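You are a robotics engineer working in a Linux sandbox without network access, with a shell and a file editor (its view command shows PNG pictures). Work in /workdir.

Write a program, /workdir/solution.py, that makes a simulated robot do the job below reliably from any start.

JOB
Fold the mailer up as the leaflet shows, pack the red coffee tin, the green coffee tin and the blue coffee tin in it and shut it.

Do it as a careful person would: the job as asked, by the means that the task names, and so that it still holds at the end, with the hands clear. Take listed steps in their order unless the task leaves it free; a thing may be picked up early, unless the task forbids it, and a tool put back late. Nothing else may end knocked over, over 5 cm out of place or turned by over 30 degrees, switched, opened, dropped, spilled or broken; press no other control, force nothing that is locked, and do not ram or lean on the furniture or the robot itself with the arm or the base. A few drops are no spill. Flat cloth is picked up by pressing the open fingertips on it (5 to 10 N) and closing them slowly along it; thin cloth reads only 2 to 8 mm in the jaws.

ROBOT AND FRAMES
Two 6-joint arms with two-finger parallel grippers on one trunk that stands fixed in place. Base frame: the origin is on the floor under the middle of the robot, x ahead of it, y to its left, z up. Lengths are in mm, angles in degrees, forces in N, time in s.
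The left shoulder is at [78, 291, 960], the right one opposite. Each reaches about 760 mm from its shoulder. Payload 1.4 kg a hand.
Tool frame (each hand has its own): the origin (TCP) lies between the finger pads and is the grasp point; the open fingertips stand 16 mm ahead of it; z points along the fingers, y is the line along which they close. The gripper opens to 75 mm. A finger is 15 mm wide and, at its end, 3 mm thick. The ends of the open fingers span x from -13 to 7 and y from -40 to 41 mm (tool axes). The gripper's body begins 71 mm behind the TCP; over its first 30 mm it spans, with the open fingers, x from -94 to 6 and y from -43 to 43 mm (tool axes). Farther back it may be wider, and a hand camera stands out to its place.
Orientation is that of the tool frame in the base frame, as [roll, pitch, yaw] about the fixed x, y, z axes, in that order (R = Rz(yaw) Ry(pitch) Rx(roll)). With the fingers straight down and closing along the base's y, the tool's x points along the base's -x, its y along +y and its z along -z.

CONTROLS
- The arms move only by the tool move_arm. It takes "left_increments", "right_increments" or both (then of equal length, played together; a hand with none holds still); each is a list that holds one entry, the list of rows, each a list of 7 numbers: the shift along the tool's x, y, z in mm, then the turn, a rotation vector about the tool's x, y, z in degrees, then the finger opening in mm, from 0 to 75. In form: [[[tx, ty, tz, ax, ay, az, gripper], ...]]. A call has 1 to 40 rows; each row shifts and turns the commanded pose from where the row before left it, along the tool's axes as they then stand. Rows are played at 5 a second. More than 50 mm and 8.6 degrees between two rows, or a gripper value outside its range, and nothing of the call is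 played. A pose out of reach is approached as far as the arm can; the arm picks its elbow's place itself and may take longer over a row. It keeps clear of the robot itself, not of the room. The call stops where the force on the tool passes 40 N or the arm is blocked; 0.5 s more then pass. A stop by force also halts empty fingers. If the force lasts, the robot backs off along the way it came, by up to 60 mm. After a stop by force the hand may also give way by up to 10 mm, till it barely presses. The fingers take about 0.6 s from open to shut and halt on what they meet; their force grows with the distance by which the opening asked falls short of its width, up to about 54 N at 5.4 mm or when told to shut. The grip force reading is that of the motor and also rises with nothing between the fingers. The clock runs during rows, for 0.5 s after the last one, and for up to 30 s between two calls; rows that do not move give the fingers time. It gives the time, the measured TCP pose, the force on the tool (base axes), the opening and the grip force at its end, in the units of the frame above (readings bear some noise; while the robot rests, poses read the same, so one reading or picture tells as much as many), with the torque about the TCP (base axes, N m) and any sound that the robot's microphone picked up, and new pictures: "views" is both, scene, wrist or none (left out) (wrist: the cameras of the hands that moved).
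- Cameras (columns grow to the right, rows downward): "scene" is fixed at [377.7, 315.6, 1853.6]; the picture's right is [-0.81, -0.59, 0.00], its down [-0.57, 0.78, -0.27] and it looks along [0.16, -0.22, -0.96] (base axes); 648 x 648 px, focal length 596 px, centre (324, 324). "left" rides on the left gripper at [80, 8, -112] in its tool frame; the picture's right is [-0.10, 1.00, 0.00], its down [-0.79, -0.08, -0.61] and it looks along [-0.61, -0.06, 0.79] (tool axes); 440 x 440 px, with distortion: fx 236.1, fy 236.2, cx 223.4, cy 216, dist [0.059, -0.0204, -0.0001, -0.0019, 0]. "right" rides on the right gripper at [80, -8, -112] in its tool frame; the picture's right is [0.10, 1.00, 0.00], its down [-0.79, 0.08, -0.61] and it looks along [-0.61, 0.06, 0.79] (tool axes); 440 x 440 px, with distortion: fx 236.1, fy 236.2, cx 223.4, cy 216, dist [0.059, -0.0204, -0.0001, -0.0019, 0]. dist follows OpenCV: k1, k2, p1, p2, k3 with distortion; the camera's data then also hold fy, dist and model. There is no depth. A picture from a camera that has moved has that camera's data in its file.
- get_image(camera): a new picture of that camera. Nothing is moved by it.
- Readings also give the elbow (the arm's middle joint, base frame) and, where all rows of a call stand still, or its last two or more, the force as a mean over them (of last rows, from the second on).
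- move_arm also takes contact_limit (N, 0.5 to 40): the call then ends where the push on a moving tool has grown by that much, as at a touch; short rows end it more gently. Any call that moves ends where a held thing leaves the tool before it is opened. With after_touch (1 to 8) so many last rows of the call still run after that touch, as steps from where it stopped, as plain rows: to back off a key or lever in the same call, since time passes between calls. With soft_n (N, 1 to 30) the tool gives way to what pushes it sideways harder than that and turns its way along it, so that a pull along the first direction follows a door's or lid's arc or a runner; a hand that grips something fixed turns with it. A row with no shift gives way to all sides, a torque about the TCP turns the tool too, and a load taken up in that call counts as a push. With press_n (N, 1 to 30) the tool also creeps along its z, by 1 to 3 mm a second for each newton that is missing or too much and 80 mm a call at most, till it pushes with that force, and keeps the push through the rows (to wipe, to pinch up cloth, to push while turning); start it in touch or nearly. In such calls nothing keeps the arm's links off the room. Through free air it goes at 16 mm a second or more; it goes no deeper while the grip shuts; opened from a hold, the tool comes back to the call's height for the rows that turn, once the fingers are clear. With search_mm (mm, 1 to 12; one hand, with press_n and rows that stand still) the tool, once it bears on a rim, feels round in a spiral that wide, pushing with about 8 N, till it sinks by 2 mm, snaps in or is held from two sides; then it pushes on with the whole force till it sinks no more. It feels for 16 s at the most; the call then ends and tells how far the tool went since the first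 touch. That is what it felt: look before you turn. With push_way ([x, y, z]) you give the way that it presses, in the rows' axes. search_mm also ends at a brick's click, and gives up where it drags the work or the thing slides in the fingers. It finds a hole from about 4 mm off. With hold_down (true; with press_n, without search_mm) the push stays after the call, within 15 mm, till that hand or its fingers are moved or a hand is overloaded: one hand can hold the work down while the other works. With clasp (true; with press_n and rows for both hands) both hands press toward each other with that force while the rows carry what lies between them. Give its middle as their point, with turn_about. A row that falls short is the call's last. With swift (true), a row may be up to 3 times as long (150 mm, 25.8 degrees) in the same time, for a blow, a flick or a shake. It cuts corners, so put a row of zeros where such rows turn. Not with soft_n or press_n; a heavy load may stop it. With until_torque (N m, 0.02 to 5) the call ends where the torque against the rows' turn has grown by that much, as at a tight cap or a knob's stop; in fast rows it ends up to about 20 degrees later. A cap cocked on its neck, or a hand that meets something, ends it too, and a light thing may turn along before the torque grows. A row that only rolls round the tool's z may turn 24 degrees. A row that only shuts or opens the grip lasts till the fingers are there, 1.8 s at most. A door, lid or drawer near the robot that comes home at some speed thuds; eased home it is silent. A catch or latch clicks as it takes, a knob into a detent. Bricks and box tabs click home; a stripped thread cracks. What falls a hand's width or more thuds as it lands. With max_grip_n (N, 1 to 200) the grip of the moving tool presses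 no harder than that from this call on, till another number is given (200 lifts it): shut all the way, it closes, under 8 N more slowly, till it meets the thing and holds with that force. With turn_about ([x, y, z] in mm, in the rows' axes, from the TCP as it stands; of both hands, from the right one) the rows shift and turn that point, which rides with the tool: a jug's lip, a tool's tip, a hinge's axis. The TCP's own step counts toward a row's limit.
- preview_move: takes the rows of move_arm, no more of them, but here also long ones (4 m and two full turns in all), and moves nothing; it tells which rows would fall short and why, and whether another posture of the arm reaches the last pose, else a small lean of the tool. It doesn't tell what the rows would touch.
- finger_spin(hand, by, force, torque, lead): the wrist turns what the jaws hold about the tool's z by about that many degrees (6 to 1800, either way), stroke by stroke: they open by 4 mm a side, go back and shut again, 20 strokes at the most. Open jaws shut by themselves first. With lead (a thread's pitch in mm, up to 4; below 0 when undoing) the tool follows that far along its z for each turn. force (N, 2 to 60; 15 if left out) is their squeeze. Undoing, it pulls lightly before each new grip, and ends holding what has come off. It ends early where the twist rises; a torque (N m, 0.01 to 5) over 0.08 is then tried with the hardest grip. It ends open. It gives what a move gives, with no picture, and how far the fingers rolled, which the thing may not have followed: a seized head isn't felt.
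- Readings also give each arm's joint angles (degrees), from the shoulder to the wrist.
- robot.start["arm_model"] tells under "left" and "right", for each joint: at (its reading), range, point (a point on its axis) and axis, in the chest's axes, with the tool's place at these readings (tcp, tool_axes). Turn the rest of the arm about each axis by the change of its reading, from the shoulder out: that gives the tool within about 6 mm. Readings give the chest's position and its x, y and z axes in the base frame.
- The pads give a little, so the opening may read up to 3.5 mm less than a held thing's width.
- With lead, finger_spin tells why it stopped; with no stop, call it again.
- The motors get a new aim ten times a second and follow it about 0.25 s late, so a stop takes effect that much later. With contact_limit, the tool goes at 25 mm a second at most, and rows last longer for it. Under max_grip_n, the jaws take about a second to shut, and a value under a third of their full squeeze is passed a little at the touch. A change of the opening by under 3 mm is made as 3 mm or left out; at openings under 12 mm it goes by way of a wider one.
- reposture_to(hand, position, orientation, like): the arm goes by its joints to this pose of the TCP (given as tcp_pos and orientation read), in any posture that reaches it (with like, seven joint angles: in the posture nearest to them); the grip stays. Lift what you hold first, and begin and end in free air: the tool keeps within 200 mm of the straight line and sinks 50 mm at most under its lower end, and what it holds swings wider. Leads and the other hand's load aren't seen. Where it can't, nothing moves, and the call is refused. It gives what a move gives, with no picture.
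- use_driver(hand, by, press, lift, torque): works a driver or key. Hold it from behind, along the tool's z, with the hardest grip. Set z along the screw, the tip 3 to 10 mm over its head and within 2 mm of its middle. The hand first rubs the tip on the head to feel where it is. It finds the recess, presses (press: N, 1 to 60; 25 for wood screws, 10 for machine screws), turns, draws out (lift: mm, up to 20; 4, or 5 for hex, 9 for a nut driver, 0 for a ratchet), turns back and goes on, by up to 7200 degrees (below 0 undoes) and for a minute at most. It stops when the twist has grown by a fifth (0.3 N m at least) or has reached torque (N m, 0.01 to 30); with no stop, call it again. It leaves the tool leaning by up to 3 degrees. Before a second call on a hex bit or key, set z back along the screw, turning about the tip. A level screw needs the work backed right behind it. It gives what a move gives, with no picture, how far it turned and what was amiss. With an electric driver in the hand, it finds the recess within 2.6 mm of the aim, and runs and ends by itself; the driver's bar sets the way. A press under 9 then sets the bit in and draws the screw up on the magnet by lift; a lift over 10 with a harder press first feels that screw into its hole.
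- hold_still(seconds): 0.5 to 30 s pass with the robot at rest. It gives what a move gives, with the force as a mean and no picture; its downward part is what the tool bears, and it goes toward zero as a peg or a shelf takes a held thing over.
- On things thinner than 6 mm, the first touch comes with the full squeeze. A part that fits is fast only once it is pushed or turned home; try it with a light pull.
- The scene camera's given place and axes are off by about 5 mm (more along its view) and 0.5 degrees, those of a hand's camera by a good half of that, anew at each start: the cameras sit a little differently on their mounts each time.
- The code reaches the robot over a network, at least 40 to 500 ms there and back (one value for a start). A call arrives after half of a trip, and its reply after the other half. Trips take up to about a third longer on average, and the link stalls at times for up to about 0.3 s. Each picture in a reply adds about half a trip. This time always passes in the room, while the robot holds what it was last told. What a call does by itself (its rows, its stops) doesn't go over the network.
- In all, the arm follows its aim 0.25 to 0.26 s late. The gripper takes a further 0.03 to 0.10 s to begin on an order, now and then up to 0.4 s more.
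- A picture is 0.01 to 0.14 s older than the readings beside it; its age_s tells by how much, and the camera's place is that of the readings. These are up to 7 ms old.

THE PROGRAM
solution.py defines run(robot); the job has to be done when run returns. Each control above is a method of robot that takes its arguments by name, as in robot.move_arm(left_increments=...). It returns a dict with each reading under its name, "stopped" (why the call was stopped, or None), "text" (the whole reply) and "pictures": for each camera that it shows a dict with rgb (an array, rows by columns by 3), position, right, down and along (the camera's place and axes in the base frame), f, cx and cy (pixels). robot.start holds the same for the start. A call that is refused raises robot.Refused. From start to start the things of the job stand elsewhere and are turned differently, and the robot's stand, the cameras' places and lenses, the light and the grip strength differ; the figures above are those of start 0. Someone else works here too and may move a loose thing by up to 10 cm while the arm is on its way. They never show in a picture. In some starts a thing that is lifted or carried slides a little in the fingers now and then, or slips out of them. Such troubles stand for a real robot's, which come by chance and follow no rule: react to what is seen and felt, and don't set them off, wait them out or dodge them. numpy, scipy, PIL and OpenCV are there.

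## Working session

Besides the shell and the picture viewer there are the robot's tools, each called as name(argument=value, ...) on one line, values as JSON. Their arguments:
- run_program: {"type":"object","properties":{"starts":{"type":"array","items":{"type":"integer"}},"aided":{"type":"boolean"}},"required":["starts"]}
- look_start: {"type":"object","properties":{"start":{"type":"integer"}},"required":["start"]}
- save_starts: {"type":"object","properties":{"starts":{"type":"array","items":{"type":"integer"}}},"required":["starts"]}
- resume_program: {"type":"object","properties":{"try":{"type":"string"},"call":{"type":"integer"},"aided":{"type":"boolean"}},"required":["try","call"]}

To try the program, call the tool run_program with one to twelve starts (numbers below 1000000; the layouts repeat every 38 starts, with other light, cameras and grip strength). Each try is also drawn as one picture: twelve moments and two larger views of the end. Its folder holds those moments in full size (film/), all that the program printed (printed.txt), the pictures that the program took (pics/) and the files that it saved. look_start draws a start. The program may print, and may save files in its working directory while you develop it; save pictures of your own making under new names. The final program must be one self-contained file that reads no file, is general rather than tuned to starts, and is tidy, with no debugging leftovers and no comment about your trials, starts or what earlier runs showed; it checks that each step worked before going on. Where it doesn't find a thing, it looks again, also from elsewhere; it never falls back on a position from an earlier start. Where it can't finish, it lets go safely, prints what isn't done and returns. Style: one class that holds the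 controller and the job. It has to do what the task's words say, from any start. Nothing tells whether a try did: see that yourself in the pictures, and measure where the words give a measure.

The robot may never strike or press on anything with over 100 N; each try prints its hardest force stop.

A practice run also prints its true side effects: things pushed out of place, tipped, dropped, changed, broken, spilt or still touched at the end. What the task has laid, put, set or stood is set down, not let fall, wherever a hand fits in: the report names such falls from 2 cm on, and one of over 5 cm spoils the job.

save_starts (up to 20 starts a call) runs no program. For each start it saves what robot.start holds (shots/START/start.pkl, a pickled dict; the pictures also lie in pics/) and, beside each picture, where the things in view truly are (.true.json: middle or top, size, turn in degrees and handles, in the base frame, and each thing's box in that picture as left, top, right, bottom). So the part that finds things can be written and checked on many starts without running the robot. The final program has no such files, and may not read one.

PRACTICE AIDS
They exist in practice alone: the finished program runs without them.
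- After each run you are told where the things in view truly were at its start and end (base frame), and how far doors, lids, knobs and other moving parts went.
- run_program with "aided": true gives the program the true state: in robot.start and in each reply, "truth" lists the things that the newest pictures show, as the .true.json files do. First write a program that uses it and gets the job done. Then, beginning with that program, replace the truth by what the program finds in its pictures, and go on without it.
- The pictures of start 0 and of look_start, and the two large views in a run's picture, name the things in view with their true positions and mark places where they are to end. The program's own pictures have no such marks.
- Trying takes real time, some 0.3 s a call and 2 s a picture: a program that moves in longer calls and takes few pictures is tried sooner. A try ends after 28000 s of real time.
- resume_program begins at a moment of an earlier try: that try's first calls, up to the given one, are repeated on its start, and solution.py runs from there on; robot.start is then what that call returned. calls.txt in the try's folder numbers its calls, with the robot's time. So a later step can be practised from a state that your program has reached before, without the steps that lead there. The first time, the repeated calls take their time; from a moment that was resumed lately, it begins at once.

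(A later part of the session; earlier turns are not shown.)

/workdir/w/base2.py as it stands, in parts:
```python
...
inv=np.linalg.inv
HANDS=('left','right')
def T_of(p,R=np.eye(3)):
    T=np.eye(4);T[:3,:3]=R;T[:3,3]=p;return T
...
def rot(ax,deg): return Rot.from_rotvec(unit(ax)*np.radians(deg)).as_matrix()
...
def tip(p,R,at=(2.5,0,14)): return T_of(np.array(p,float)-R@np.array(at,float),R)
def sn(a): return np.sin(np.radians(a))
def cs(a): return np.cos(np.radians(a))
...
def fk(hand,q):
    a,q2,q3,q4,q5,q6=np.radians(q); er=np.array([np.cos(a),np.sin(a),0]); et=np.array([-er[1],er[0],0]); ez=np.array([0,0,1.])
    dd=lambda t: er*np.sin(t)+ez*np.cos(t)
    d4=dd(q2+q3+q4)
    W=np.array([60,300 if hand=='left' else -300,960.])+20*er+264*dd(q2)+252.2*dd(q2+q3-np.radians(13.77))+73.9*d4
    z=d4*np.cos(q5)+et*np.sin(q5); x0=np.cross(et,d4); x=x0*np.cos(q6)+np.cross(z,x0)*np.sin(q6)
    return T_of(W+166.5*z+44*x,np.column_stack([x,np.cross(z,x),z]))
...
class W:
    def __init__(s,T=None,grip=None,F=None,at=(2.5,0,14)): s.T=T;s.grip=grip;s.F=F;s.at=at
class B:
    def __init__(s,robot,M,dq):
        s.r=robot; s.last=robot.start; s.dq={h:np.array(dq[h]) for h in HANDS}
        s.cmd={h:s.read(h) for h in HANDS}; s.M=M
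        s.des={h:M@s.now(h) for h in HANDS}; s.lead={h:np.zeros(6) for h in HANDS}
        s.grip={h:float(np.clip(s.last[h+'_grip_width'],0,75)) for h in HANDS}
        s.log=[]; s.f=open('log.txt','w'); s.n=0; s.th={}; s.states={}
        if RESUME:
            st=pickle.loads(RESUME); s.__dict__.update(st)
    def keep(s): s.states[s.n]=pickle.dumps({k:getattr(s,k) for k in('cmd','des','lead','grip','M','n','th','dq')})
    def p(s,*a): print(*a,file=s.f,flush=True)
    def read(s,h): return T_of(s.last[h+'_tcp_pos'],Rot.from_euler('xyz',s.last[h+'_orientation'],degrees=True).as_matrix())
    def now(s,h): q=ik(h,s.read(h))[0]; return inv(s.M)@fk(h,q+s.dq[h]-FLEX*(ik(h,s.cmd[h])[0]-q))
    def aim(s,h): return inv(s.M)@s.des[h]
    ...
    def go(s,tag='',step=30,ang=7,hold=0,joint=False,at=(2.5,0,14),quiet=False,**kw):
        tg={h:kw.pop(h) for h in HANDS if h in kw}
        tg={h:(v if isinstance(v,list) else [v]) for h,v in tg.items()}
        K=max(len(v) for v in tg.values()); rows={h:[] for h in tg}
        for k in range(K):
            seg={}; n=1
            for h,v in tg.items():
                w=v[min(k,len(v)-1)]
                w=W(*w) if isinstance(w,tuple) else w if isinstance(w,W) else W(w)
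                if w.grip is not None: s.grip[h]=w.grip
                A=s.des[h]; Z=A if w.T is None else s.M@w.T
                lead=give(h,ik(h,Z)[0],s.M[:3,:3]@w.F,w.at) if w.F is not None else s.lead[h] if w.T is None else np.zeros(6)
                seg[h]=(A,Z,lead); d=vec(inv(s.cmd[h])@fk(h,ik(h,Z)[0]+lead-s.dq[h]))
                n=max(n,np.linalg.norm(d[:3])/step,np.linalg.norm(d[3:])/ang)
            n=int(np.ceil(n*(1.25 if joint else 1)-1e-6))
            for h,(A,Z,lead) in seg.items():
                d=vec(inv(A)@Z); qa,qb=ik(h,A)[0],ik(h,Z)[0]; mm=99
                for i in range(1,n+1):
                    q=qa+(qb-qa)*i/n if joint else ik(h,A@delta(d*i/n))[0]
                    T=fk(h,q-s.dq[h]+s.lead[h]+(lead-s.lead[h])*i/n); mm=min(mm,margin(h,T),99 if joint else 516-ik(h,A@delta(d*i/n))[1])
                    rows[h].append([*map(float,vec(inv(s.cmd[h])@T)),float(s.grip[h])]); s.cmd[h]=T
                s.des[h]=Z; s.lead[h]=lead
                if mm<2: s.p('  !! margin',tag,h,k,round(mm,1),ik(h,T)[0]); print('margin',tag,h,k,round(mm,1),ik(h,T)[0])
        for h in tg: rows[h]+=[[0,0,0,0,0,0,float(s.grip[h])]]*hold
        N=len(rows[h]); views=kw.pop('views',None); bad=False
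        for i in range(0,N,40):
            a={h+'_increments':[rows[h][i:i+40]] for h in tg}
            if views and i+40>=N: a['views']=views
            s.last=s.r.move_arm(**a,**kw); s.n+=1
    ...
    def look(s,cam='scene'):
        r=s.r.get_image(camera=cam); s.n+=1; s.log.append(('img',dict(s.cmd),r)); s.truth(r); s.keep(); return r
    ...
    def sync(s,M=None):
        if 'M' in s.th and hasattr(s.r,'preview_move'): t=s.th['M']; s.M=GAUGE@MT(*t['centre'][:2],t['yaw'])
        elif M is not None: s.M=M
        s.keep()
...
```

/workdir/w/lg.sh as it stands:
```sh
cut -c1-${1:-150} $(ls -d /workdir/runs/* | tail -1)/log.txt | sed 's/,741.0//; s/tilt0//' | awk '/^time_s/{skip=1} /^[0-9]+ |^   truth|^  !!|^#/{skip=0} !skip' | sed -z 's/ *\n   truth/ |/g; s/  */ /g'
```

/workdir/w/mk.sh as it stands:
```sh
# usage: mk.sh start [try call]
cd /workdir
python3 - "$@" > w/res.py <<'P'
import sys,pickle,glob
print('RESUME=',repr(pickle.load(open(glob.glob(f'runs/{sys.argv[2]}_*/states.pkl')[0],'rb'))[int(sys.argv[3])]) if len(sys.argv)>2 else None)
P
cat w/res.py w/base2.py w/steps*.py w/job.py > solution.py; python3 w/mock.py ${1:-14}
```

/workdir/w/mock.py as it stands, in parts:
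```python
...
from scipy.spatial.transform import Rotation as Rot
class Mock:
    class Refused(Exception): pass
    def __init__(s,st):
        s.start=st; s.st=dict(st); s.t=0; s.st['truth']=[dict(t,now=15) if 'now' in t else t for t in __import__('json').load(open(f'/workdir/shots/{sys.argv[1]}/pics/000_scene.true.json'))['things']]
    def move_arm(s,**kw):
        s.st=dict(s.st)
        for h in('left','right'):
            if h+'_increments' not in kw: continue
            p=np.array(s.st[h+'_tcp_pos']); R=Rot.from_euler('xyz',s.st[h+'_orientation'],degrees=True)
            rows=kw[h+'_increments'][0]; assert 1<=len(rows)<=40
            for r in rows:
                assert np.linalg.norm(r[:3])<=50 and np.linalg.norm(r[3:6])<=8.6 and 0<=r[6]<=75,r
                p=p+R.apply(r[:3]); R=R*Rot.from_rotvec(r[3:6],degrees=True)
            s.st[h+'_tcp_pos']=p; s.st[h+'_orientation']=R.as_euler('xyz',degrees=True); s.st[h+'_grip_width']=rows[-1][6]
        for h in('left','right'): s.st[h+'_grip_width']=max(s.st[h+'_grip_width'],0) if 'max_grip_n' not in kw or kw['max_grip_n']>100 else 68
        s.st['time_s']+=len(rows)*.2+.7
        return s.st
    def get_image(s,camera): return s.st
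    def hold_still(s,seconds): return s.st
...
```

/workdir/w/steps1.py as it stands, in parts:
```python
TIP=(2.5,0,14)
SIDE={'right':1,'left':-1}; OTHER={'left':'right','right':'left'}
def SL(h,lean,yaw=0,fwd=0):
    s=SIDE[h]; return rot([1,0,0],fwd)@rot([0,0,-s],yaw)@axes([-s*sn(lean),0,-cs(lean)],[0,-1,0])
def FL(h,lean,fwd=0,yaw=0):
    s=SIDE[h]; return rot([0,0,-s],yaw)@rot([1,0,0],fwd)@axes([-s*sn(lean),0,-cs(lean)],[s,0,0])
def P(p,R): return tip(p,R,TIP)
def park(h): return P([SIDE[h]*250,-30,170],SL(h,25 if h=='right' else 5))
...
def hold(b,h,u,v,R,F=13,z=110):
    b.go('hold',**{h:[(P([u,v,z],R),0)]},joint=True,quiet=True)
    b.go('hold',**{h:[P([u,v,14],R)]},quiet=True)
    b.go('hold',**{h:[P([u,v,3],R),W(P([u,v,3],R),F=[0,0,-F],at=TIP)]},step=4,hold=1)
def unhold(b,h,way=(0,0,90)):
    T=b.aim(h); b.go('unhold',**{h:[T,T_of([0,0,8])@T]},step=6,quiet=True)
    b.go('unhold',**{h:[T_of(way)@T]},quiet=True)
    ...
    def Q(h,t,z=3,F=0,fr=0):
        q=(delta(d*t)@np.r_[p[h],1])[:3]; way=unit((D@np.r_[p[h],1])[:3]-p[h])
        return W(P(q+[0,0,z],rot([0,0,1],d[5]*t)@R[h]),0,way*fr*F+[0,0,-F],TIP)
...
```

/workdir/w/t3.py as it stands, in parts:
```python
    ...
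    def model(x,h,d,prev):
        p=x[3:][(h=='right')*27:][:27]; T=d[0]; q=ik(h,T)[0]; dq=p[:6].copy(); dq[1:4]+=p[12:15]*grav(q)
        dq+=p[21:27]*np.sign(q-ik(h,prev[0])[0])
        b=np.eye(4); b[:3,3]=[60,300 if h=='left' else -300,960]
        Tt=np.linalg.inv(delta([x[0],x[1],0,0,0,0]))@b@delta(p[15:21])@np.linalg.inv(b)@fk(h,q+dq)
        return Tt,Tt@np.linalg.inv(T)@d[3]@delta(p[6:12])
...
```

resume_program(try="runs/024_start14", call=53, aided=true)

```text
start 14: the program ran to its end; ended at 295 s after 59 calls; force stops 1, the hardest at 45 N; side effects: mailer is still touched; picture: runs/033_start14/film.png
truly, at the start (base frame, mm): mailer middle [353.0, 66.0, 741.0], turned -102.0 degrees; coffee tin middle [488.0, -280.0, 768.0], turned 64.0 degrees; mailer inside top [357.0, 65.0, 743.0], turned -102.0 degrees; coffee tin middle [579.0, -307.0, 768.0], turned 73.0 degrees; coffee tin middle [670.0, -334.0, 768.0], turned 82.0 degrees; mailer front wall middle [258.0, 86.0, 741.0], turned to 0.0 degrees (shut 90.0, open 0.0); mailer right front ear middle [231.0, -46.0, 741.0], turned to -0.0 degrees (shut 90.0, open 0.0); mailer right outer wall middle [324.0, -71.0, 741.0], turned to 0.0 degrees (shut 90.0, open 0.0); mailer right wall top middle [317.0, -106.0, 741.0], turned to 0.0 degrees (shut 90.0, open 0.0); mailer right inner wall middle [310.0, -139.0, 741.0], turned to 0.0 degrees (shut 90.0, open 0.0); mailer back wall middle [449.0, 45.0, 741.0], turned to -0.0 degrees (shut 90.0, open 0.0); mailer right back ear middle [420.0, -86.0, 741.0], turned to 0.0 degrees (shut 90.0, open 0.0); mailer left front ear middle [286.0, 217.0, 741.0], turned to -0.0 degrees (shut 90.0, open 0.0); mailer left outer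 wall middle [382.0, 202.0, 741.0], turned to 0.0 degrees (shut 90.0, open 0.0); mailer left wall top middle [389.0, 237.0, 741.0], turned to 0.0 degrees (shut 90.0, open 0.0); mailer left back ear middle [476.0, 177.0, 741.0], turned to 0.0 degrees (shut 90.0, open 0.0)
truly, at the end (base frame, mm): mailer middle [407.0, 136.0, 741.0], turned -87.0 degrees; coffee tin middle [488.0, -280.0, 768.0], turned 64.0 degrees; mailer inside top [411.0, 136.0, 743.0], turned -87.0 degrees; coffee tin middle [579.0, -307.0, 768.0], turned 73.0 degrees; coffee tin middle [670.0, -334.0, 768.0], turned 82.0 degrees; mailer right front ear middle [326.0, 3.0, 770.0], turned to -40.0 degrees (shut 90.0, open 0.0); mailer front wall middle [337.0, 132.0, 773.0], turned to 84.6 degrees (shut 90.0, open 0.0); mailer back wall middle [478.0, 140.0, 773.0], turned to 81.9 degrees (shut 90.0, open 0.0); mailer left outer wall middle [398.0, 275.0, 742.0], turned to 0.0 degrees (shut 90.0, open 0.0); mailer left front ear middle [311.0, 258.0, 770.0], turned to -39.6 degrees (shut 90.0, open 0.0); mailer left back ear middle [485.0, 271.0, 769.0], turned to -30.7 degrees (shut 90.0, open 0.0); mailer left wall top middle [396.0, 310.0, 742.0], turned to 0.4 degrees (shut 90.0, open 0.0); mailer right outer wall middle [415.0, -4.0, 742.0], turned to 0.0 degrees (shut 90.0, open 0.0); mailer right wall top middle [417.0, -39.0, 742.0], turned to 0.5 degrees (shut 90.0, open 0.0); mailer right inner wall middle [419.0, -72.0, 748.0], turned to 10.7 degrees (shut 90.0, open 0.0); mailer lid middle [492.0, 141.0, 868.0], turned to -0.6 degrees (shut 90.0, open 0.0)
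truly, parts that move: mailer front wall turns from 90 (shut) to 0 (open) degrees: 0 at the start, 0 to 161.7 on the way, 84.6 at the end; mailer right front ear turns from 90 (shut) to 0 (open) degrees: -0 at the start, -78.9 to 1 on the way, -40 at the end; mailer right outer wall turns from 90 (shut) to 0 (open) degrees: 0 at the start, 0 to 0.1 on the way, 0 at the end; mailer right wall top turns from 90 (shut) to 0 (open) degrees: 0 at the start, 0 to 0.5 on the way, 0.5 at the end; mailer right inner wall turns from 90 (shut) to 0 (open) degrees: 0 at the start, 0 to 10.7 on the way, 10.7 at the end; mailer back wall turns from 90 (shut) to 0 (open) degrees: -0 at the start, -0 to 159.3 on the way, 81.9 at the end; mailer right back ear turns from 90 (shut) to 0 (open) degrees: 0 at the start, -64.4 to 122.2 on the way, 61.8 at the end; mailer left front ear turns from 90 (shut) to 0 (open) degrees: -0 at the start, -50.1 to -0 on the way, -39.6 at the end
```

```bash
cd /workdir; sh w/lg.sh 170 | tail -n +15 | sed 's/ r \[[^]]*\] F/ F/'
```

```text
76 press l [-85 1.6 22] e [3.2 -16.7 0.6] F [-2.6 8.4 26] w 0.0 | @3,-3,1 BW=159 LBE=-63 RBE=-64
77 return l [-201 124 51] e [-0.7 -0.1 1.1] F [1.2 -3.0 1.0] w 0.0 | @3,-3,1 LBE=-31 RBE=-32
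83 press l [-140 -43 3.0] e [0.1 -2.8 0.0] F [1.0 0.1 11.4] w 0.0 
83 press r [139 -40 4.1] e [-1.2 -0.5 1.1] F [0.3 0.3 11.0] w 0.0 | @-0,0,0
84 drag l [-147 -29 2.5] e [4.7 -29 -0.5] F [1.4 -6.5 12.7] w 0.0 
84 drag r [136 -24 2.6] e [8.0 -36 -0.4] F [3.2 -7.1 16.7] w 0.0 | @-5,16,1 | @-12,29,2 LWG=19
92 hold l [-11.2 10.2 3.1] e [-1.2 -1.8 0.1] F [2.7 1.4 20] w 0.0 | @0,0,0 BW=85 L=1
93 down r [75 -138 6.9] e [-0.4 0.7 2.9] F [-0.5 -0.3 1.5] w 0.0 | @0,0,0
94 touch r [77 -128 3.9] e [1.6 -1.6 0.3] F [0.4 -8.0 6.0] w 0.0 | @0,0,0
95 lift r [78 -117 24] e [2.7 0.9 -1.8] F [-0.3 -7.4 -2.3] w 0.0 | @-1,1,1 FW=33
96 lift r [78 -71 53] e [2.5 0.0 1.8] F [3.6 -6.4 -1.8] w 0.0 | @-1,1,1 FW=85
97 over r [76 -33 42] e [1.5 1.3 1.8] F [1.7 -5.0 2.9] w 0.0 | @-1,1,1 FW=132 RFE=0
98 over r [77 -27 35] e [1.6 0.2 2.5] F [2.1 -6.7 10.2] w 0.0 | @-1,2,1 FW=142 LFE=-14 RFE=-14
99 over r [76 -21 26] e [1.1 1.1 0.6] F [0.8 -7.4 19.1] w 0.0 | @-1,2,1 FW=153 LFE=-50 RFE=-50
100 over r [76 -18.2 17.5] e [0.6 1.3 -1.1] F [0.8 -7.5 27] w 0.0 | @-1,2,1 FW=162 RFE=-79
101 back r [78 -102 112] e [2.7 -0.8 -2.6] F [0.7 -0.3 -1.8] w 0.0 | @-1,2,1 FW=91 RFE=-40
107 hold l [-40 -7.5 3.1] e [-0.4 -2.5 0.1] F [-1.1 -1.0 18.4] w 0.0 | @-0,0,-0 BW=81 L=-1
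109 ear r [88 28 23] e [3.1 -2.3 -1.1] F [2.4 -2.6 1.5] w 0.0 | @-0,0,-0 BW=82 RBE=122 | @-0,0,-0 RBE=62
112 ear r [163 -127 34] e [78 -96 10.3] F [-0.7 1.9 -0.9] w 0.0 stopped in row 7 (right hand): the force on the tool passed its limit at 45 N (the read | @-2,5,2 FW=85
# calls 112
```

```bash
cd /workdir; cat > w/job.py <<'E'
def job(b):
    def show(t):
        r=b.look(); b.p('#',t,r.get('time_s'),{x['name'][7:]:x['now'] for x in r['truth'] if x['name'][7:] in('front wall','back wall','right front ear','lid')})
    show('a')
    for i in range(4): b.r.hold_still(seconds=12); b.n+=1; show('w')
    unhold(b,'left',(-40,0,110)); show('un')
    b.go('park',left=park('left'),right=park('right'),joint=True); show('park')
    h='right'; Q=lambda a,r=50: W(P([40,-66.5-r*cs(a)-5,1.5+r*sn(a)],FL(h,25,15)),0)
    hold(b,'left',-40,-5,FL('left',30),F=15,z=130); show('hold')
    b.go('n',right=[T_of([0,0,60])@Q(60).T],joint=True)
    b.go('n',right=[Q(60),Q(85),Q(110)],step=10,hold=1); show('pushed')
    b.go('n',right=[Q(85),Q(60),T_of([0,0,60])@Q(60).T],step=10); show('rel')
    for i in range(3): b.r.hold_still(seconds=12); b.n+=1; show('w')
E
sh w/mk.sh 14 033 101
```

```text
mock time 28
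```

resume_program(try="runs/033_start14", call=101, aided=true)

```text
start 14: the program ran to its end; ended at 385 s after 29 calls; force stops 0; side effects: mailer is still touched; picture: runs/034_start14/film.png
truly, at the start (base frame, mm): mailer middle [353.0, 66.0, 741.0], turned -102.0 degrees; coffee tin middle [488.0, -280.0, 768.0], turned 64.0 degrees; mailer inside top [357.0, 65.0, 743.0], turned -102.0 degrees; coffee tin middle [579.0, -307.0, 768.0], turned 73.0 degrees; coffee tin middle [670.0, -334.0, 768.0], turned 82.0 degrees; mailer front wall middle [258.0, 86.0, 741.0], turned to 0.0 degrees (shut 90.0, open 0.0); mailer right front ear middle [231.0, -46.0, 741.0], turned to -0.0 degrees (shut 90.0, open 0.0); mailer right outer wall middle [324.0, -71.0, 741.0], turned to 0.0 degrees (shut 90.0, open 0.0); mailer right wall top middle [317.0, -106.0, 741.0], turned to 0.0 degrees (shut 90.0, open 0.0); mailer right inner wall middle [310.0, -139.0, 741.0], turned to 0.0 degrees (shut 90.0, open 0.0); mailer back wall middle [449.0, 45.0, 741.0], turned to -0.0 degrees (shut 90.0, open 0.0); mailer right back ear middle [420.0, -86.0, 741.0], turned to 0.0 degrees (shut 90.0, open 0.0); mailer left front ear middle [286.0, 217.0, 741.0], turned to -0.0 degrees (shut 90.0, open 0.0); mailer left outer wall middle [382.0, 202.0, 741.0], turned to 0.0 degrees (shut 90.0, open 0.0); mailer left wall top middle [389.0, 237.0, 741.0], turned to 0.0 degrees (shut 90.0, open 0.0); mailer left back ear middle [476.0, 177.0, 741.0], turned to 0.0 degrees (shut 90.0, open 0.0)
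truly, at the end (base frame, mm): mailer middle [402.0, 133.0, 741.0], turned -89.0 degrees; coffee tin middle [488.0, -280.0, 768.0], turned 64.0 degrees; mailer inside top [406.0, 133.0, 743.0], turned -89.0 degrees; coffee tin middle [579.0, -307.0, 768.0], turned 73.0 degrees; coffee tin middle [670.0, -334.0, 768.0], turned 82.0 degrees; mailer front wall middle [336.0, 132.0, 773.0], turned to 90.9 degrees (shut 90.0, open 0.0); mailer back wall middle [474.0, 135.0, 773.0], turned to 81.2 degrees (shut 90.0, open 0.0); mailer left outer wall middle [400.0, 273.0, 742.0], turned to 0.0 degrees (shut 90.0, open 0.0); mailer left front ear middle [315.0, 260.0, 772.0], turned to -39.6 degrees (shut 90.0, open 0.0); mailer right front ear middle [320.0, 4.0, 772.0], turned to -39.6 degrees (shut 90.0, open 0.0); mailer left back ear middle [486.0, 266.0, 769.0], turned to -30.7 degrees (shut 90.0, open 0.0); mailer left wall top middle [399.0, 308.0, 742.0], turned to 0.4 degrees (shut 90.0, open 0.0); mailer lid middle [490.0, 135.0, 868.0], turned to -1.3 degrees (shut 90.0, open 0.0); mailer left lid wing middle [480.0, 254.0, 871.0], turned to 18.5 degrees (shut 90.0, open 0.0); mailer left inner wall middle [398.0, 342.0, 747.0], turned to 10.5 degrees (shut 90.0, open 0.0); mailer right outer wall middle [405.0, -7.0, 741.0], turned to -0.0 degrees (shut 90.0, open 0.0)
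truly, parts that move: mailer front wall turns from 90 (shut) to 0 (open) degrees: 0 at the start, 0 to 161.7 on the way, 90.9 at the end; mailer right front ear turns from 90 (shut) to 0 (open) degrees: -0 at the start, -78.9 to 1 on the way, -39.6 at the end; mailer right outer wall turns from 90 (shut) to 0 (open) degrees: 0 at the start, 0 to 0.1 on the way, -0 at the end; mailer right wall top turns from 90 (shut) to 0 (open) degrees: 0 at the start, 0 to 0.5 on the way, 0.4 at the end; mailer right inner wall turns from 90 (shut) to 0 (open) degrees: 0 at the start, 0 to 10.7 on the way, 10.7 at the end; mailer back wall turns from 90 (shut) to 0 (open) degrees: -0 at the start, -0 to 159.3 on the way, 81.2 at the end; mailer right back ear turns from 90 (shut) to 0 (open) degrees: 0 at the start, -64.4 to 0 on the way, -31.8 at the end; mailer left front ear turns from 90 (shut) to 0 (open) degrees: -0 at the start, -78.9 to -0 on the way, -39.6 at the end
```

```bash
cd /workdir; sh w/lg.sh 170 | grep '^#' | cut -d'|' -f1
```

```text
# a None {'back wall': 84.8, 'front wall': 90.9, 'right front ear': -39.6, 'lid': 0.8} 
# w None {'back wall': 84.8, 'front wall': 90.9, 'right front ear': -39.6, 'lid': 0.8} 
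# w None {'back wall': 84.8, 'front wall': 90.9, 'right front ear': -39.6, 'lid': 0.8} 
# w None {'back wall': 84.8, 'front wall': 90.9, 'right front ear': -39.6, 'lid': 0.8} 
# w None {'back wall': 84.8, 'front wall': 90.9, 'right front ear': -39.6, 'lid': 0.8} 
# un None {'lid': 0.8, 'right front ear': -39.6, 'back wall': 84.7, 'front wall': 90.9}
# park None {'right front ear': -39.6}
# hold None {'front wall': 90.8, 'back wall': 81.2, 'lid': -1.3, 'right front ear': -39.6}
# pushed None {'front wall': 99.9, 'right front ear': -39.6, 'back wall': 81.2, 'lid': -1.3}
# rel None {'front wall': 90.9, 'back wall': 81.2, 'right front ear': -39.6, 'lid': -1.3} 
# w None {'front wall': 90.9, 'back wall': 81.2, 'right front ear': -39.6, 'lid': -1.3} 
# w None {'front wall': 90.9, 'back wall': 81.2, 'right front ear': -39.6, 'lid': -1.3} 
# w None {'front wall': 90.9, 'back wall': 81.2, 'right front ear': -39.6, 'lid': -1.3}
# calls 130
```

```bash
cd /workdir; sed -n 1,45p w/flat.py
```

```text
import numpy as np, cv2
from scipy.spatial.transform import Rotation as Rot
from scipy.optimize import least_squares
from scipy import ndimage as ndi
HALF=[(10,-128.7),(105,-128.7),(108,-127),(143,-124.5),(166,-112),(166,-69),(171.4,-66),(171.4,-62.5),(238,-60),(238,60),(171.4,62.5),(171.4,66),(166,69),(166,112),(143,124.5),(108,127),(99,130.5),(112,137),(130,153),(143,172),(150,188),(150,232),(97,251),(97,256.5),(92,256.5),(92,295),(86,308),(73,313.5)]
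OUT=np.array(HALF+[(-u,v) for u,v in HALF[::-1]],float)
CRE=[((-95,-66.5),(95,-66.5)),((-95,66.5),(95,66.5)),((-90,129.5),(90,129.5)),((-85,256.5),(85,256.5))]
SLOT=[]
for s in(1,-1):
    CRE+=[((s*108.3,-18),(s*108.3,18)),((s*105,-122),(s*105,-74)),((s*105,74),(s*105,122)),((s*97.2,138),(s*97.2,248)),((s*174.8,-56),(s*174.8,56))]
    SLOT+=[((s*101.3,24),(s*101.3,47)),((s*101.3,-47),(s*101.3,-24)),((s*113,67.3),(s*160,67.3)),((s*113,-67.3),(s*160,-67.3))]
def samples(step=10):
    P=[];N=[];K=[]
    segs=[(OUT[i],OUT[(i+1)%len(OUT)],0) for i in range(len(OUT))]+[(a,b,1) for a,b in CRE]+[(a,b,2) for a,b in SLOT]
    for a,b,k in segs:
        a=np.array(a,float);b=np.array(b,float);L=np.linalg.norm(b-a)
        if L<18.5 : continue
        n=int(round(L/step)); t=(b-a)/L
        for i in range(n): P.append(a+(b-a)*(i+.5)/n);N.append([t[1],-t[0]]);K.append(k)
    return np.array(P),np.array(N),np.array(K)
SP,SN,SK=samples()
def camT(pic):
    T=np.eye(4); R=np.column_stack([pic['right'],pic['down'],pic['along']]); u,_,v=np.linalg.svd(R); T[:3,:3]=u@v; T[:3,3]=pic['position']; return T
def project(pic,C,P):
    c=(P-C[:3,3])@C[:3,:3]; z=np.maximum(c[...,2],1)
    x=np.clip(c[...,0]/z,-1.5,1.5); y=np.clip(c[...,1]/z,-1.5,1.5)
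    if 'dist' in pic:
        k1,k2,p1,p2,k3=pic['dist']; r2=x*x+y*y; rr=np.minimum(r2,2); g=1+k1*rr+k2*rr*rr+k3*rr**3
        x,y=x*g+2*p1*x*y+p2*(r2+2*x*x),y*g+p1*(r2+2*y*y)+2*p2*x*y
    return np.stack([pic['f']*x+pic['cx']-.5,pic.get('fy',pic['f'])*y+pic['cy']-.5],-1)
def feats(pic):
    im=cv2.GaussianBlur(pic['rgb'].astype(np.float32),(0,0),0.6)+4
    lum=np.log(im.sum(2)); sat=np.log(im[...,0]/im[...,2])
    ok=(cv2.GaussianBlur(sat,(0,0),1.2)>0.25)&(im.sum(2)>110)
    ok=cv2.morphologyEx(ok.astype(np.uint8),cv2.MORPH_CLOSE,np.ones((7,7),np.uint8))
    ok=cv2.erode(ok,np.ones((5,5),np.uint8),borderValue=0)
    return np.dstack([lum,sat,ok.astype(np.float32)])
def P3(p,z=3.): return np.concatenate([p,np.full(p.shape[:-1]+(1,),z)],-1)
def sample(F,q):
    sh=q.shape[:-1]; q=q.reshape(sh[0],-1,2).astype(np.float32)
    return cv2.remap(F,q[...,0],q[...,1],cv2.INTER_LINEAR,borderValue=0).reshape(*sh,-1)
def scores(pic,F,C,rng):
    d=np.arange(-rng-8,rng+8.01,0.5); t=np.arange(-4,4.1,1.)
    TT=np.stack([-SN[:,1],SN[:,0]],1)
    G=SP[:,None,None]+SN[:,None,None]*d[None,:,None,None]+TT[:,None,None]*t[None,None,:,None]
```

```bash
cd /workdir; cat > w/model.py <<'E'
import numpy as np, cv2
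from scipy.spatial.transform import Rotation as Rot
def _about(p,ax,deg):
    T=np.eye(4); T[:3,:3]=Rot.from_rotvec(np.array(ax,float)*np.radians(deg)).as_matrix(); T[:3,3]=p-T[:3,:3]@p; return T
def rect(a,b,c,d): return [(a,c),(b,c),(b,d),(a,d)]
PAN={'F':(None,None,None,rect(-108.3,108.3,-66.5,66.5)),
 'FW':('F',(0,-66.5),(0,-1),rect(-105,105,-128.7,-66.5)),
 'BW':('F',(0,66.5),(0,1),rect(-105,105,66.5,129.5)),
 'L':('BW',(0,129.5),(0,1),rect(-97.2,97.2,129.5,256.5)),
 'TF':('L',(0,256.5),(0,1),[(92,256.5),(92,295),(86,308),(73,313.5),(-73,313.5),(-86,308),(-92,295),(-92,256.5)])}
for s,n in((1,'R'),(-1,'L')):
    for f,w in((-1,'F'),(1,'B')):
        PAN[n+w+'E']=(w+'W',(s*105,0),(s,0),[(s*u,f*v) for u,v in[(105,69),(166,69),(166,112),(143,124.5),(105,127)]])
    PAN[n+'OW']=('F',(s*108.3,0),(s,0),rect(s*108.3,s*171.4,-66,66))
    PAN[n+'WT']=(n+'OW',(s*171.4,0),(s,0),rect(s*171.4,s*178.2,-62.5,62.5))
    PAN[n+'IW']=(n+'WT',(s*178.2,0),(s,0),[(s*178.2,-62.5),(s*238,-60),(s*238,60),(s*178.2,62.5)])
    PAN[n+'WG']=('L',(s*97.2,0),(s,0),[(s*u,v) for u,v in[(97.2,130.5),(112,137),(130,153),(143,172),(150,188),(150,232),(97.2,251)]])
def frames(ang):
    T={'F':np.eye(4)}
    for k,(par,p,out,_) in PAN.items():
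        if par: T[k]=T[par]@_about(np.array([*p,1.5]),np.cross([*out,0],[0,0,1]),ang.get(k,0))
    return T
DM={}
for k,v in PAN.items():
    m=np.ones((800,800),np.uint8); cv2.fillPoly(m,[np.round(np.array(v[3])+400).astype(np.int32)],0); DM[k]=cv2.distanceTransform(m,cv2.DIST_L2,5)
def grip_pts(hand,w):
    P=[]
    for z in np.arange(14,-72,-5.):
        x0=np.interp(-z,[-16,0,24,39,48,50],[-3,-20,-40,-60,-85,-94]); t=np.interp(14-z,[0,20,40,65,85],[2.75,6,11,21,24])
        for x in np.linspace(x0,7,max(2,int((7-x0)/8))):
            tt=t if x>-45 else min(t,10)
            for sy in(1,-1): P+=[(x,sy*w/2,z),(x,sy*min(w/2+tt,max(43,w/2+3)),z)]
    P+=[(x,y,z) for x in np.linspace(-94,6,9) for y in np.linspace(-43,43,7) for z in(-71,-86,-101)]
    cy=8 if hand=='left' else -8
    P+=[(85+a,cy+b,-122+c) for a in(-17,0,17) for b in(-15,0,15) for c in(-17,0,17)]+[(x,0,-118) for x in range(0,70,10)]
    P+=[(-44+33*np.cos(a),33*np.sin(a),z) for a in np.arange(12)*np.pi/6 for z in(-115,-140,-165,-195)]
    return np.array(P)
def clear(hand,T,w,ang,skip=12):
    P=grip_pts(hand,w); P=P[P[:,2]<14-skip]; Q=P@T[:3,:3].T+T[:3,3]; r={'table':Q[:,2].min()}
    for k,F in frames(ang).items():
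        q=(Q-F[:3,3])@F[:3,:3]; i=np.clip(np.round(q[:,:2]+400).astype(int),0,799)
        r[k]=np.hypot(DM[k][i[:,1],i[:,0]],q[:,2]-1.5).min()-1.5
    return r
E
python3 - <<'E'
s=open('/workdir/w/base2.py').read()
s=s.replace("def __init__(s,T=None,grip=None,F=None,at=(2.5,0,14)): s.T=T;","def __init__(s,T=None,grip=None,F=None,at=(2.5,0,14),ang=None): s.ang=ang;s.T=T;")
s=s.replace("s.log=[]; s.f=","s.ang={}; s.log=[]; s.f=").replace("'n','th','dq')","'n','th','dq','ang')")
s=s.replace("            seg={}; n=1\n","            seg={}; n=1; a0=dict(s.ang); g0=dict(s.grip)\n")
s=s.replace("                if w.grip is not None: s.grip[h]=w.grip\n","                if w.grip is not None: s.grip[h]=w.grip\n                if w.ang: s.ang.update(w.ang)\n")
s=s.replace("                    rows[h].append(","""                    if hasattr(s.r,'check'): s.r.check(tag,h,k,inv(s.M)@fk(h,q),s.grip[h],{x:a0.get(x,0)+(v-a0.get(x,0))*i/n for x,v in s.ang.items()})
                    rows[h].append(""")
open('/workdir/w/base2.py','w').write(s)
s=open('/workdir/w/mock.py').read()
s=s.replace("    def move_arm(s,**kw):\n","""    hits={}
    def check(s,tag,h,k,T,w,ang):
        import model
        for p,d in model.clear(h,T,w,ang).items():
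            if d<(LIM if p not in('table','F') else 1.5) and d<s.hits.get((tag,h[0],p),(99,))[0]: s.hits[tag,h[0],p]=(round(d),k)
    def move_arm(s,**kw):
        if s.hits: print('near',*{f'{t}/{h}' for t,h,p in s.hits},*[f'{p}:{d}@{k}' for (t,h,p),(d,k) in s.hits.items()]); s.hits={}
""").replace("class Mock:","LIM=float(os.environ.get('LIM',6))\nclass Mock:")
open('/workdir/w/mock.py','w').write(s)
E
cat > w/steps2.py <<'E'
def home(h): return P([SIDE[h]*215,-65,150],FL(h,20))
def go_home(b,*hs,**kw): b.go('home',**{h:(home(h),0) for h in hs or HANDS},joint=True,quiet=True,**kw)
def hold_in(b,h,u,v=-5,F=15):
    R=FL(h,30,5); go_home(b,h)
    b.go('hold',**{h:[P([u,-40,130],R),P([u,v,70],R),P([u,v,14],R)]},quiet=True)
    b.go('hold',**{h:[P([u,v,3],R),W(P([u,v,3],R),F=[0,0,-F],at=TIP)]},step=4,hold=1)
def hold_out(b,h):
    T=b.aim(h); b.go('unhold',**{h:[T,T_of([0,0,8])@T]},step=6,quiet=True)
    b.go('unhold',**{h:[T_of([0,0,67])@T,T_of([0,-35,127])@T,home(h)]},quiet=True)
def ear(b,h,f,th=86,top=125):
    s=SIDE[h]; er=np.array([0,f*cs(th),sn(th)]); n=np.array([0,-f*sn(th),cs(th)]); U=np.array([s,0,0.]); R=SL(h,55,20) if f>0 else FL(h,40,5)
    E=h[0].upper()+('BE' if f>0 else 'FE')
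    def arc(a,r=42,e=None): return W(P(np.array([105*s,66.5*f,1.5])+22*er+r*(U*cs(a)+n*sn(a))+5*(U*sn(a)-n*cs(a)),R),0,ang={E:e} if e else None)
    if f>0: pre=[P([s*215,0,90],R),P([s*205,105,45],R),P([s*185,120,24],R),P([s*140,120,24],R)]
    else: pre=[P([s*140,-127,100],R),P([s*140,-127,24],R)]
    b.go('pre',**{h:pre[0]},joint=True,quiet=True)
    b.go('in',**{h:pre[1:]},quiet=True)
    b.go('ear',**{h:[arc(a,e=a) for a in np.linspace(-32,top,10)]},step=14,hold=1,views='scene')
    b.go('back',**{h:[arc(a,e=max(a,62)) for a in np.linspace(top,45,5)[1:]]+[T_of([s*50,-f*10,70])@arc(45).T]},step=20,views='scene',quiet=True)
def flap(b,h,v=-10):
    s=SIDE[h]; X=lambda u,z: np.array([s*u,v,z]); RR=lambda lean,pitch: SL(h,lean)@rot([0,1,0],-pitch); N=h[0].upper()
    sy=np.sign(SL(h,50)[2,1]); UP=lambda w:(2.5,sy*(w/2+1.4),13)
    def rise(a,r,lean=58,pitch=0): return W(P(X(108.3+r*cs(a),1.5+r*sn(a)),RR(lean,pitch)),0,ang={N+'OW':max(a-8,0)})
    def roll(phi,r=42):
        I=np.array([108.3-6.8*sn(phi/2),64.6+6.8*cs(phi/2)]); u=I+r*np.array([-sn(phi),cs(phi)])+3*np.array([cs(phi),sn(phi)])
        if phi<60: w=64*phi/60; lean=50
        else:
            d=np.array([111.5,np.interp(phi,[90,120,150,180],[42,38,28,22.6])])-u; w=np.hypot(*d)-2.8; lean=np.degrees(np.arctan2(-d[1],d[0]))
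        return W(tip(X(*u),RR(lean,np.interp(phi,[0,60],[10,22])),UP(w)),w,ang={N+'OW':90,N+'WT':phi/2,N+'IW':phi/2,N+'FE':90,N+'BE':90})
    b.go('pre',**{h:(T_of([0,0,70])@rise(0,146).T,0)},joint=True,quiet=True)
    b.go('low',**{h:[rise(4,146),rise(.5,142)]},step=15,hold=1)
    b.go('under',**{h:[rise(.5,124),rise(4,119),rise(10,115),rise(25,112)]},step=6,views='scene')
    b.go('raise',**{h:[rise(40,110),rise(55,110,56),rise(70,110,53,5),rise(80,112,50,10),roll(0)]},step=14,hold=1,views='scene')
    for ph in((15,30,45,60),(75,90),(105,120),(135,),(150,),(165,)):
        b.go('roll',**{h:[roll(p) for p in ph]},step=6,hold=1,views='scene')
    b.go('click',**{h:[roll(175),W(roll(180).T,0)]},step=6,hold=4,views='scene',max_grip_n=30)
def flap_off(b,h):
    T=b.now(h); b.go('off',**{h:[W(T,30),T_of([0,-30,90])@T]},step=20,views='scene',max_grip_n=200)
def nudge(b,h,f):
    s=SIDE[h]; k='BW' if f>0 else 'FW'; R=SL(h,55,-15) if f>0 else FL(h,25,15)
    Q=lambda a,u: W(P([s*u,f*(66.5+50*cs(a)+7),1.5+50*sn(a)],R),0,ang={k:max(a,86)})
    if f>0:
        b.go('pre',**{h:P([s*205,0,110],R)},joint=True,quiet=True)
        b.go('nudge',**{h:[P([s*205,100,50],R),Q(65,85),Q(85,85),Q(105,85),Q(85,85),Q(65,85),P([s*205,100,50],R),P([s*205,0,110],R)]},step=15,views='scene')
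    else:
        b.go('pre',**{h:T_of([0,0,60])@Q(60,50).T},joint=True,quiet=True)
        b.go('nudge',**{h:[Q(60,50),Q(85,50),Q(105,50),Q(85,50),Q(60,50),T_of([0,0,60])@Q(60,50).T]},step=15,views='scene')
def side(b,h):
    o=OTHER[h]; go_home(b); hold_in(b,o,-40*SIDE[h])
    ear(b,h,1); go_home(b,h); ear(b,h,-1); go_home(b,h)
    hold_out(b,o); b.sync()
E
cat > w/job.py <<'E'
def job(b):
    b.ang=dict(BW=86,FW=91,RFE=-40,LFE=-40,RBE=-31,LBE=-31,LWG=20,RIW=11,LIW=11)
    unhold(b,'left',(-40,-30,120))
    side(b,'right'); side(b,'left')
    hold_in(b,'left',-50,F=18)
    nudge(b,'right',1); go_home(b,'right'); nudge(b,'right',-1); go_home(b,'right')
    flap(b,'right'); flap_off(b,'right')
E
sh w/mk.sh 14 033 101
```

```text
near ear/r RBE:-1@3 RWG:2@9
near ear/r RFE:-1@6
near back/r RFE:-1@2
near ear/l LBE:-1@3 LWG:1@9
near ear/l LFE:-1@6
near back/l LFE:-1@2
margin nudge right 1 -4.0 [23 89 13.8 63 55 12.2]
margin nudge right 5 -4.0 [23 89 13.8 63 55 12.2]
margin nudge right 6 -1.7 [10.8 82 28 74 56 -9.1]
near nudge/r BW:4@4 L:4@4 RWG:4@4
near nudge/r FW:3@1
near under/r RIW:2@3
near raise/r RIW:-1@3
near roll/r ROW:3@1 RFE:6@1 RWT:6@1
near roll/r RFE:4@0 ROW:1@0 RWT:4@0
near roll/r RFE:3@0 RBE:5@0 ROW:0@0 RWT:2@0 RIW:4@0
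near roll/r RFE:4@0 RBE:4@0 ROW:0@0 RWT:1@0 RIW:3@0
near click/r RFE:-1@1 RBE:-1@1 ROW:0@0 RWT:-1@1 RIW:-1@1
margin off right 1 -50.8 [-27 -14.0 119 105 -6.9 77]
near off/r RFE:-1@0 ROW:-1@0 RWT:-1@0 RIW:-1@0
mock time 152
```

```bash
cd /workdir; sed -i 's/R=SL(h,55,20) if f>0 else FL(h,40,5)/R=SL(h,58,25) if f>0 else FL(h,40,5)/; s/R=SL(h,55,-15) if f>0/R=SL(h,58,0) if f>0/; s/f\*(66.5+50\*cs(a)+7),1.5+50\*sn(a)/f*(66.5+44*cs(a)+7),1.5+44*sn(a)/; s/Q(65,85),Q(85,85),Q(105,85),Q(85,85),Q(65,85)/Q(65,92),Q(85,92),Q(105,92),Q(85,92),Q(65,92)/' w/steps2.py; sh w/mk.sh 14 033 101 | grep -E 'margin|WG'
```

```text
near nudge/r RWG:-1@4 BW:1@4 RBE:1@2
margin off right 1 -50.8 [-27 -14.0 119 105 -6.9 77]
```

resume_program(try="runs/033_start14", call=101, aided=true)

```text
start 14: the program crashed; ended at 265 s after 0 calls; force stops 0; side effects: mailer is still touched; picture: runs/035_start14/film.png
truly, at the start (base frame, mm): mailer middle [353.0, 66.0, 741.0], turned -102.0 degrees; coffee tin middle [488.0, -280.0, 768.0], turned 64.0 degrees; mailer inside top [357.0, 65.0, 743.0], turned -102.0 degrees; coffee tin middle [579.0, -307.0, 768.0], turned 73.0 degrees; coffee tin middle [670.0, -334.0, 768.0], turned 82.0 degrees; mailer front wall middle [258.0, 86.0, 741.0], turned to 0.0 degrees (shut 90.0, open 0.0); mailer right front ear middle [231.0, -46.0, 741.0], turned to -0.0 degrees (shut 90.0, open 0.0); mailer right outer wall middle [324.0, -71.0, 741.0], turned to 0.0 degrees (shut 90.0, open 0.0); mailer right wall top middle [317.0, -106.0, 741.0], turned to 0.0 degrees (shut 90.0, open 0.0); mailer right inner wall middle [310.0, -139.0, 741.0], turned to 0.0 degrees (shut 90.0, open 0.0); mailer back wall middle [449.0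, 45.0, 741.0], turned to -0.0 degrees (shut 90.0, open 0.0); mailer right back ear middle [420.0, -86.0, 741.0], turned to 0.0 degrees (shut 90.0, open 0.0); mailer left front ear middle [286.0, 217.0, 741.0], turned to -0.0 degrees (shut 90.0, open 0.0); mailer left outer wall middle [382.0, 202.0, 741.0], turned to 0.0 degrees (shut 90.0, open 0.0); mailer left wall top middle [389.0, 237.0, 741.0], turned to 0.0 degrees (shut 90.0, open 0.0); mailer left back ear middle [476.0, 177.0, 741.0], turned to 0.0 degrees (shut 90.0, open 0.0)
truly, at the end (base frame, mm): mailer middle [402.0, 134.0, 741.0], turned -89.0 degrees; coffee tin middle [488.0, -280.0, 768.0], turned 64.0 degrees; mailer inside top [406.0, 134.0, 743.0], turned -89.0 degrees; coffee tin middle [579.0, -307.0, 768.0], turned 73.0 degrees; coffee tin middle [670.0, -334.0, 768.0], turned 82.0 degrees; mailer back wall middle [471.0, 135.0, 773.0], turned to 84.8 degrees (shut 90.0, open 0.0); mailer front wall middle [336.0, 132.0, 773.0], turned to 90.9 degrees (shut 90.0, open 0.0); mailer right front ear middle [319.0, 4.0, 772.0], turned to -39.6 degrees (shut 90.0, open 0.0); mailer left outer wall middle [399.0, 274.0, 742.0], turned to 0.0 degrees (shut 90.0, open 0.0); mailer lid middle [479.0, 135.0, 869.0], turned to 0.8 degrees (shut 90.0, open 0.0); mailer left back ear middle [484.0, 266.0, 770.0], turned to -30.8 degrees (shut 90.0, open 0.0); mailer left front ear middle [314.0, 260.0, 772.0], turned to -39.6 degrees (shut 90.0, open 0.0); mailer left wall top middle [399.0, 308.0, 742.0], turned to 0.4 degrees (shut 90.0, open 0.0); mailer right outer wall middle [404.0, -6.0, 741.0], turned to 0.0 degrees (shut 90.0, open 0.0); mailer left lid wing middle [469.0, 254.0, 871.0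], turned to 18.5 degrees (shut 90.0, open 0.0); mailer right back ear middle [489.0, 5.0, 770.0], turned to -32.4 degrees (shut 90.0, open 0.0)
truly, parts that move: mailer front wall turns from 90 (shut) to 0 (open) degrees: 0 at the start, 0 to 90.9 on the way, 90.9 at the end; mailer right front ear turns from 90 (shut) to 0 (open) degrees: -0 at the start, -39.6 to -0 on the way, -39.6 at the end; mailer right outer wall turns from 90 (shut) to 0 (open) degrees: 0 at the start, 0 to 0 on the way, 0 at the end; mailer right wall top turns from 90 (shut) to 0 (open) degrees: 0 at the start, 0 to 0 on the way, 0 at the end; mailer right inner wall turns from 90 (shut) to 0 (open) degrees: 0 at the start, 0 to 0 on the way, 0 at the end; mailer back wall turns from 90 (shut) to 0 (open) degrees: -0 at the start, -0 to 84.8 on the way, 84.8 at the end; mailer right back ear turns from 90 (shut) to 0 (open) degrees: 0 at the start, -32.4 to 0 on the way, -32.4 at the end; mailer left front ear turns from 90 (shut) to 0 (open) degrees: -0 at the start, -39.6 to -0 on the way, -39.6 at the end
Traceback (most recent call last):
  File "solution.py", line 138, in run
    try: job(b)
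         ~~~^^^
  File "solution.py", line 300, in job
    unhold(b,'left',(-40,-30,120))
    ~~~~~~^^^^^^^^^^^^^^^^^^^^^^^^
  File "solution.py", line 155, in unhold
    T=b.aim(h); b.go('unhold',**{h:[T,T_of([0,0,8])@T]},step=6,quiet=True)
                ~~~~^^^^^^^^^^^^^^^^^^^^^^^^^^^^^^^^^^^^^^^^^^^^^^^^^^^^^^
  File "solution.py", line 94, in go
    if hasattr(s.r,'check'): s.r.check(tag,h,k,inv(s.M)@fk(h,q),s.grip[h],{x:a0.get(x,0)+(v-a0.get(x,0))*i/n for x,v in s.ang.items()})
                             ~~~~~~~~~^^^^^^^^^^^^^^^^^^^^^^^^^^^^^^^^^^^^^^^^^^^^^^^^^^^^^^^^^^^^^^^^^^^^^^^^^^^^^^^^^^^^^^^^^^^^^^^^^
TypeError: Robot.__getattr__.<locals>.call() takes 0 positional arguments but 6 were given
```

```bash
cd /workdir; sh w/lg.sh 170 | sed 's/ r \[[^]]*\] F/ F/'
```

```text
(no output)
```

```bash
cd /workdir; sed -i "s/if hasattr(s.r,'check')/if type(s.r).__name__=='Mock'/; s/hasattr(s.r,'preview_move')/type(s.r).__name__!='Mock'/" w/base2.py; sed -i "s/    unhold(b,'left',(-40,-30,120))/    unhold(b,'left',(-40,-30,120)); b.sync()/" w/job.py; sh w/mk.sh 14 033 101 | tail -1
```

```text
mock time 154
```

resume_program(try="runs/033_start14", call=101, aided=true)

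```text
start 14: the program ran to its end; ended at 417 s after 55 calls; force stops 0; side effects: mailer is still touched; picture: runs/036_start14/film.png
truly, at the start (base frame, mm): mailer middle [353.0, 66.0, 741.0], turned -102.0 degrees; coffee tin middle [488.0, -280.0, 768.0], turned 64.0 degrees; mailer inside top [357.0, 65.0, 743.0], turned -102.0 degrees; coffee tin middle [579.0, -307.0, 768.0], turned 73.0 degrees; coffee tin middle [670.0, -334.0, 768.0], turned 82.0 degrees; mailer front wall middle [258.0, 86.0, 741.0], turned to 0.0 degrees (shut 90.0, open 0.0); mailer right front ear middle [231.0, -46.0, 741.0], turned to -0.0 degrees (shut 90.0, open 0.0); mailer right outer wall middle [324.0, -71.0, 741.0], turned to 0.0 degrees (shut 90.0, open 0.0); mailer right wall top middle [317.0, -106.0, 741.0], turned to 0.0 degrees (shut 90.0, open 0.0); mailer right inner wall middle [310.0, -139.0, 741.0], turned to 0.0 degrees (shut 90.0, open 0.0); mailer back wall middle [449.0, 45.0, 741.0], turned to -0.0 degrees (shut 90.0, open 0.0); mailer right back ear middle [420.0, -86.0, 741.0], turned to 0.0 degrees (shut 90.0, open 0.0); mailer left front ear middle [286.0, 217.0, 741.0], turned to -0.0 degrees (shut 90.0, open 0.0); mailer left outer wall middle [382.0, 202.0, 741.0], turned to 0.0 degrees (shut 90.0, open 0.0); mailer left wall top middle [389.0, 237.0, 741.0], turned to 0.0 degrees (shut 90.0, open 0.0); mailer left back ear middle [476.0, 177.0, 741.0], turned to 0.0 degrees (shut 90.0, open 0.0)
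truly, at the end (base frame, mm): mailer middle [401.0, 136.0, 741.0], turned -90.0 degrees; coffee tin middle [488.0, -280.0, 768.0], turned 64.0 degrees; mailer inside top [405.0, 136.0, 743.0], turned -90.0 degrees; coffee tin middle [579.0, -307.0, 768.0], turned 73.0 degrees; coffee tin middle [670.0, -334.0, 768.0], turned 82.0 degrees; mailer left front ear middle [354.0, 251.0, 777.0], turned to 68.3 degrees (shut 90.0, open 0.0); mailer left back ear middle [449.0, 255.0, 777.0], turned to 61.8 degrees (shut 90.0, open 0.0); mailer left outer wall middle [400.0, 276.0, 742.0], turned to 0.1 degrees (shut 90.0, open 0.0); mailer right inner wall middle [403.0, 0.0, 820.0], turned to 61.4 degrees (shut 90.0, open 0.0); mailer front wall middle [328.0, 135.0, 772.0], turned to 76.5 degrees (shut 90.0, open 0.0); mailer back wall middle [476.0, 136.0, 772.0], turned to 75.2 degrees (shut 90.0, open 0.0); mailer right front ear middle [357.0, 23.0, 778.0], turned to 75.5 degrees (shut 90.0, open 0.0); mailer right wall top middle [403.0, -16.0, 792.0], turned to 14.1 degrees (shut 90.0, open 0.0); mailer left wall top middle [400.0, 311.0, 742.0], turned to 0.3 degrees (shut 90.0, open 0.0); mailer right outer wall middle [402.0, 6.0, 765.0], turned to 48.3 degrees (shut 90.0, open 0.0); mailer right back ear middle [449.0, 23.0, 778.0], turned to 74.4 degrees (shut 90.0, open 0.0)
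truly, parts that move: mailer front wall turns from 90 (shut) to 0 (open) degrees: 0 at the start, 0 to 91.8 on the way, 76.5 at the end; mailer right front ear turns from 90 (shut) to 0 (open) degrees: -0 at the start, -39.6 to 132.5 on the way, 75.5 at the end; mailer right outer wall turns from 90 (shut) to 0 (open) degrees: 0 at the start, 0 to 93.8 on the way, 48.3 at the end; mailer right wall top turns from 90 (shut) to 0 (open) degrees: 0 at the start, 0 to 32.2 on the way, 14.1 at the end; mailer right inner wall turns from 90 (shut) to 0 (open) degrees: 0 at the start, 0 to 108 on the way, 61.4 at the end; mailer back wall turns from 90 (shut) to 0 (open) degrees: -0 at the start, -0 to 87.6 on the way, 75.2 at the end; mailer right back ear turns from 90 (shut) to 0 (open) degrees: 0 at the start, -32.4 to 121.9 on the way, 74.4 at the end; mailer left front ear turns from 90 (shut) to 0 (open) degrees: -0 at the start, -39.6 to 133.8 on the way, 68.3 at the end
```

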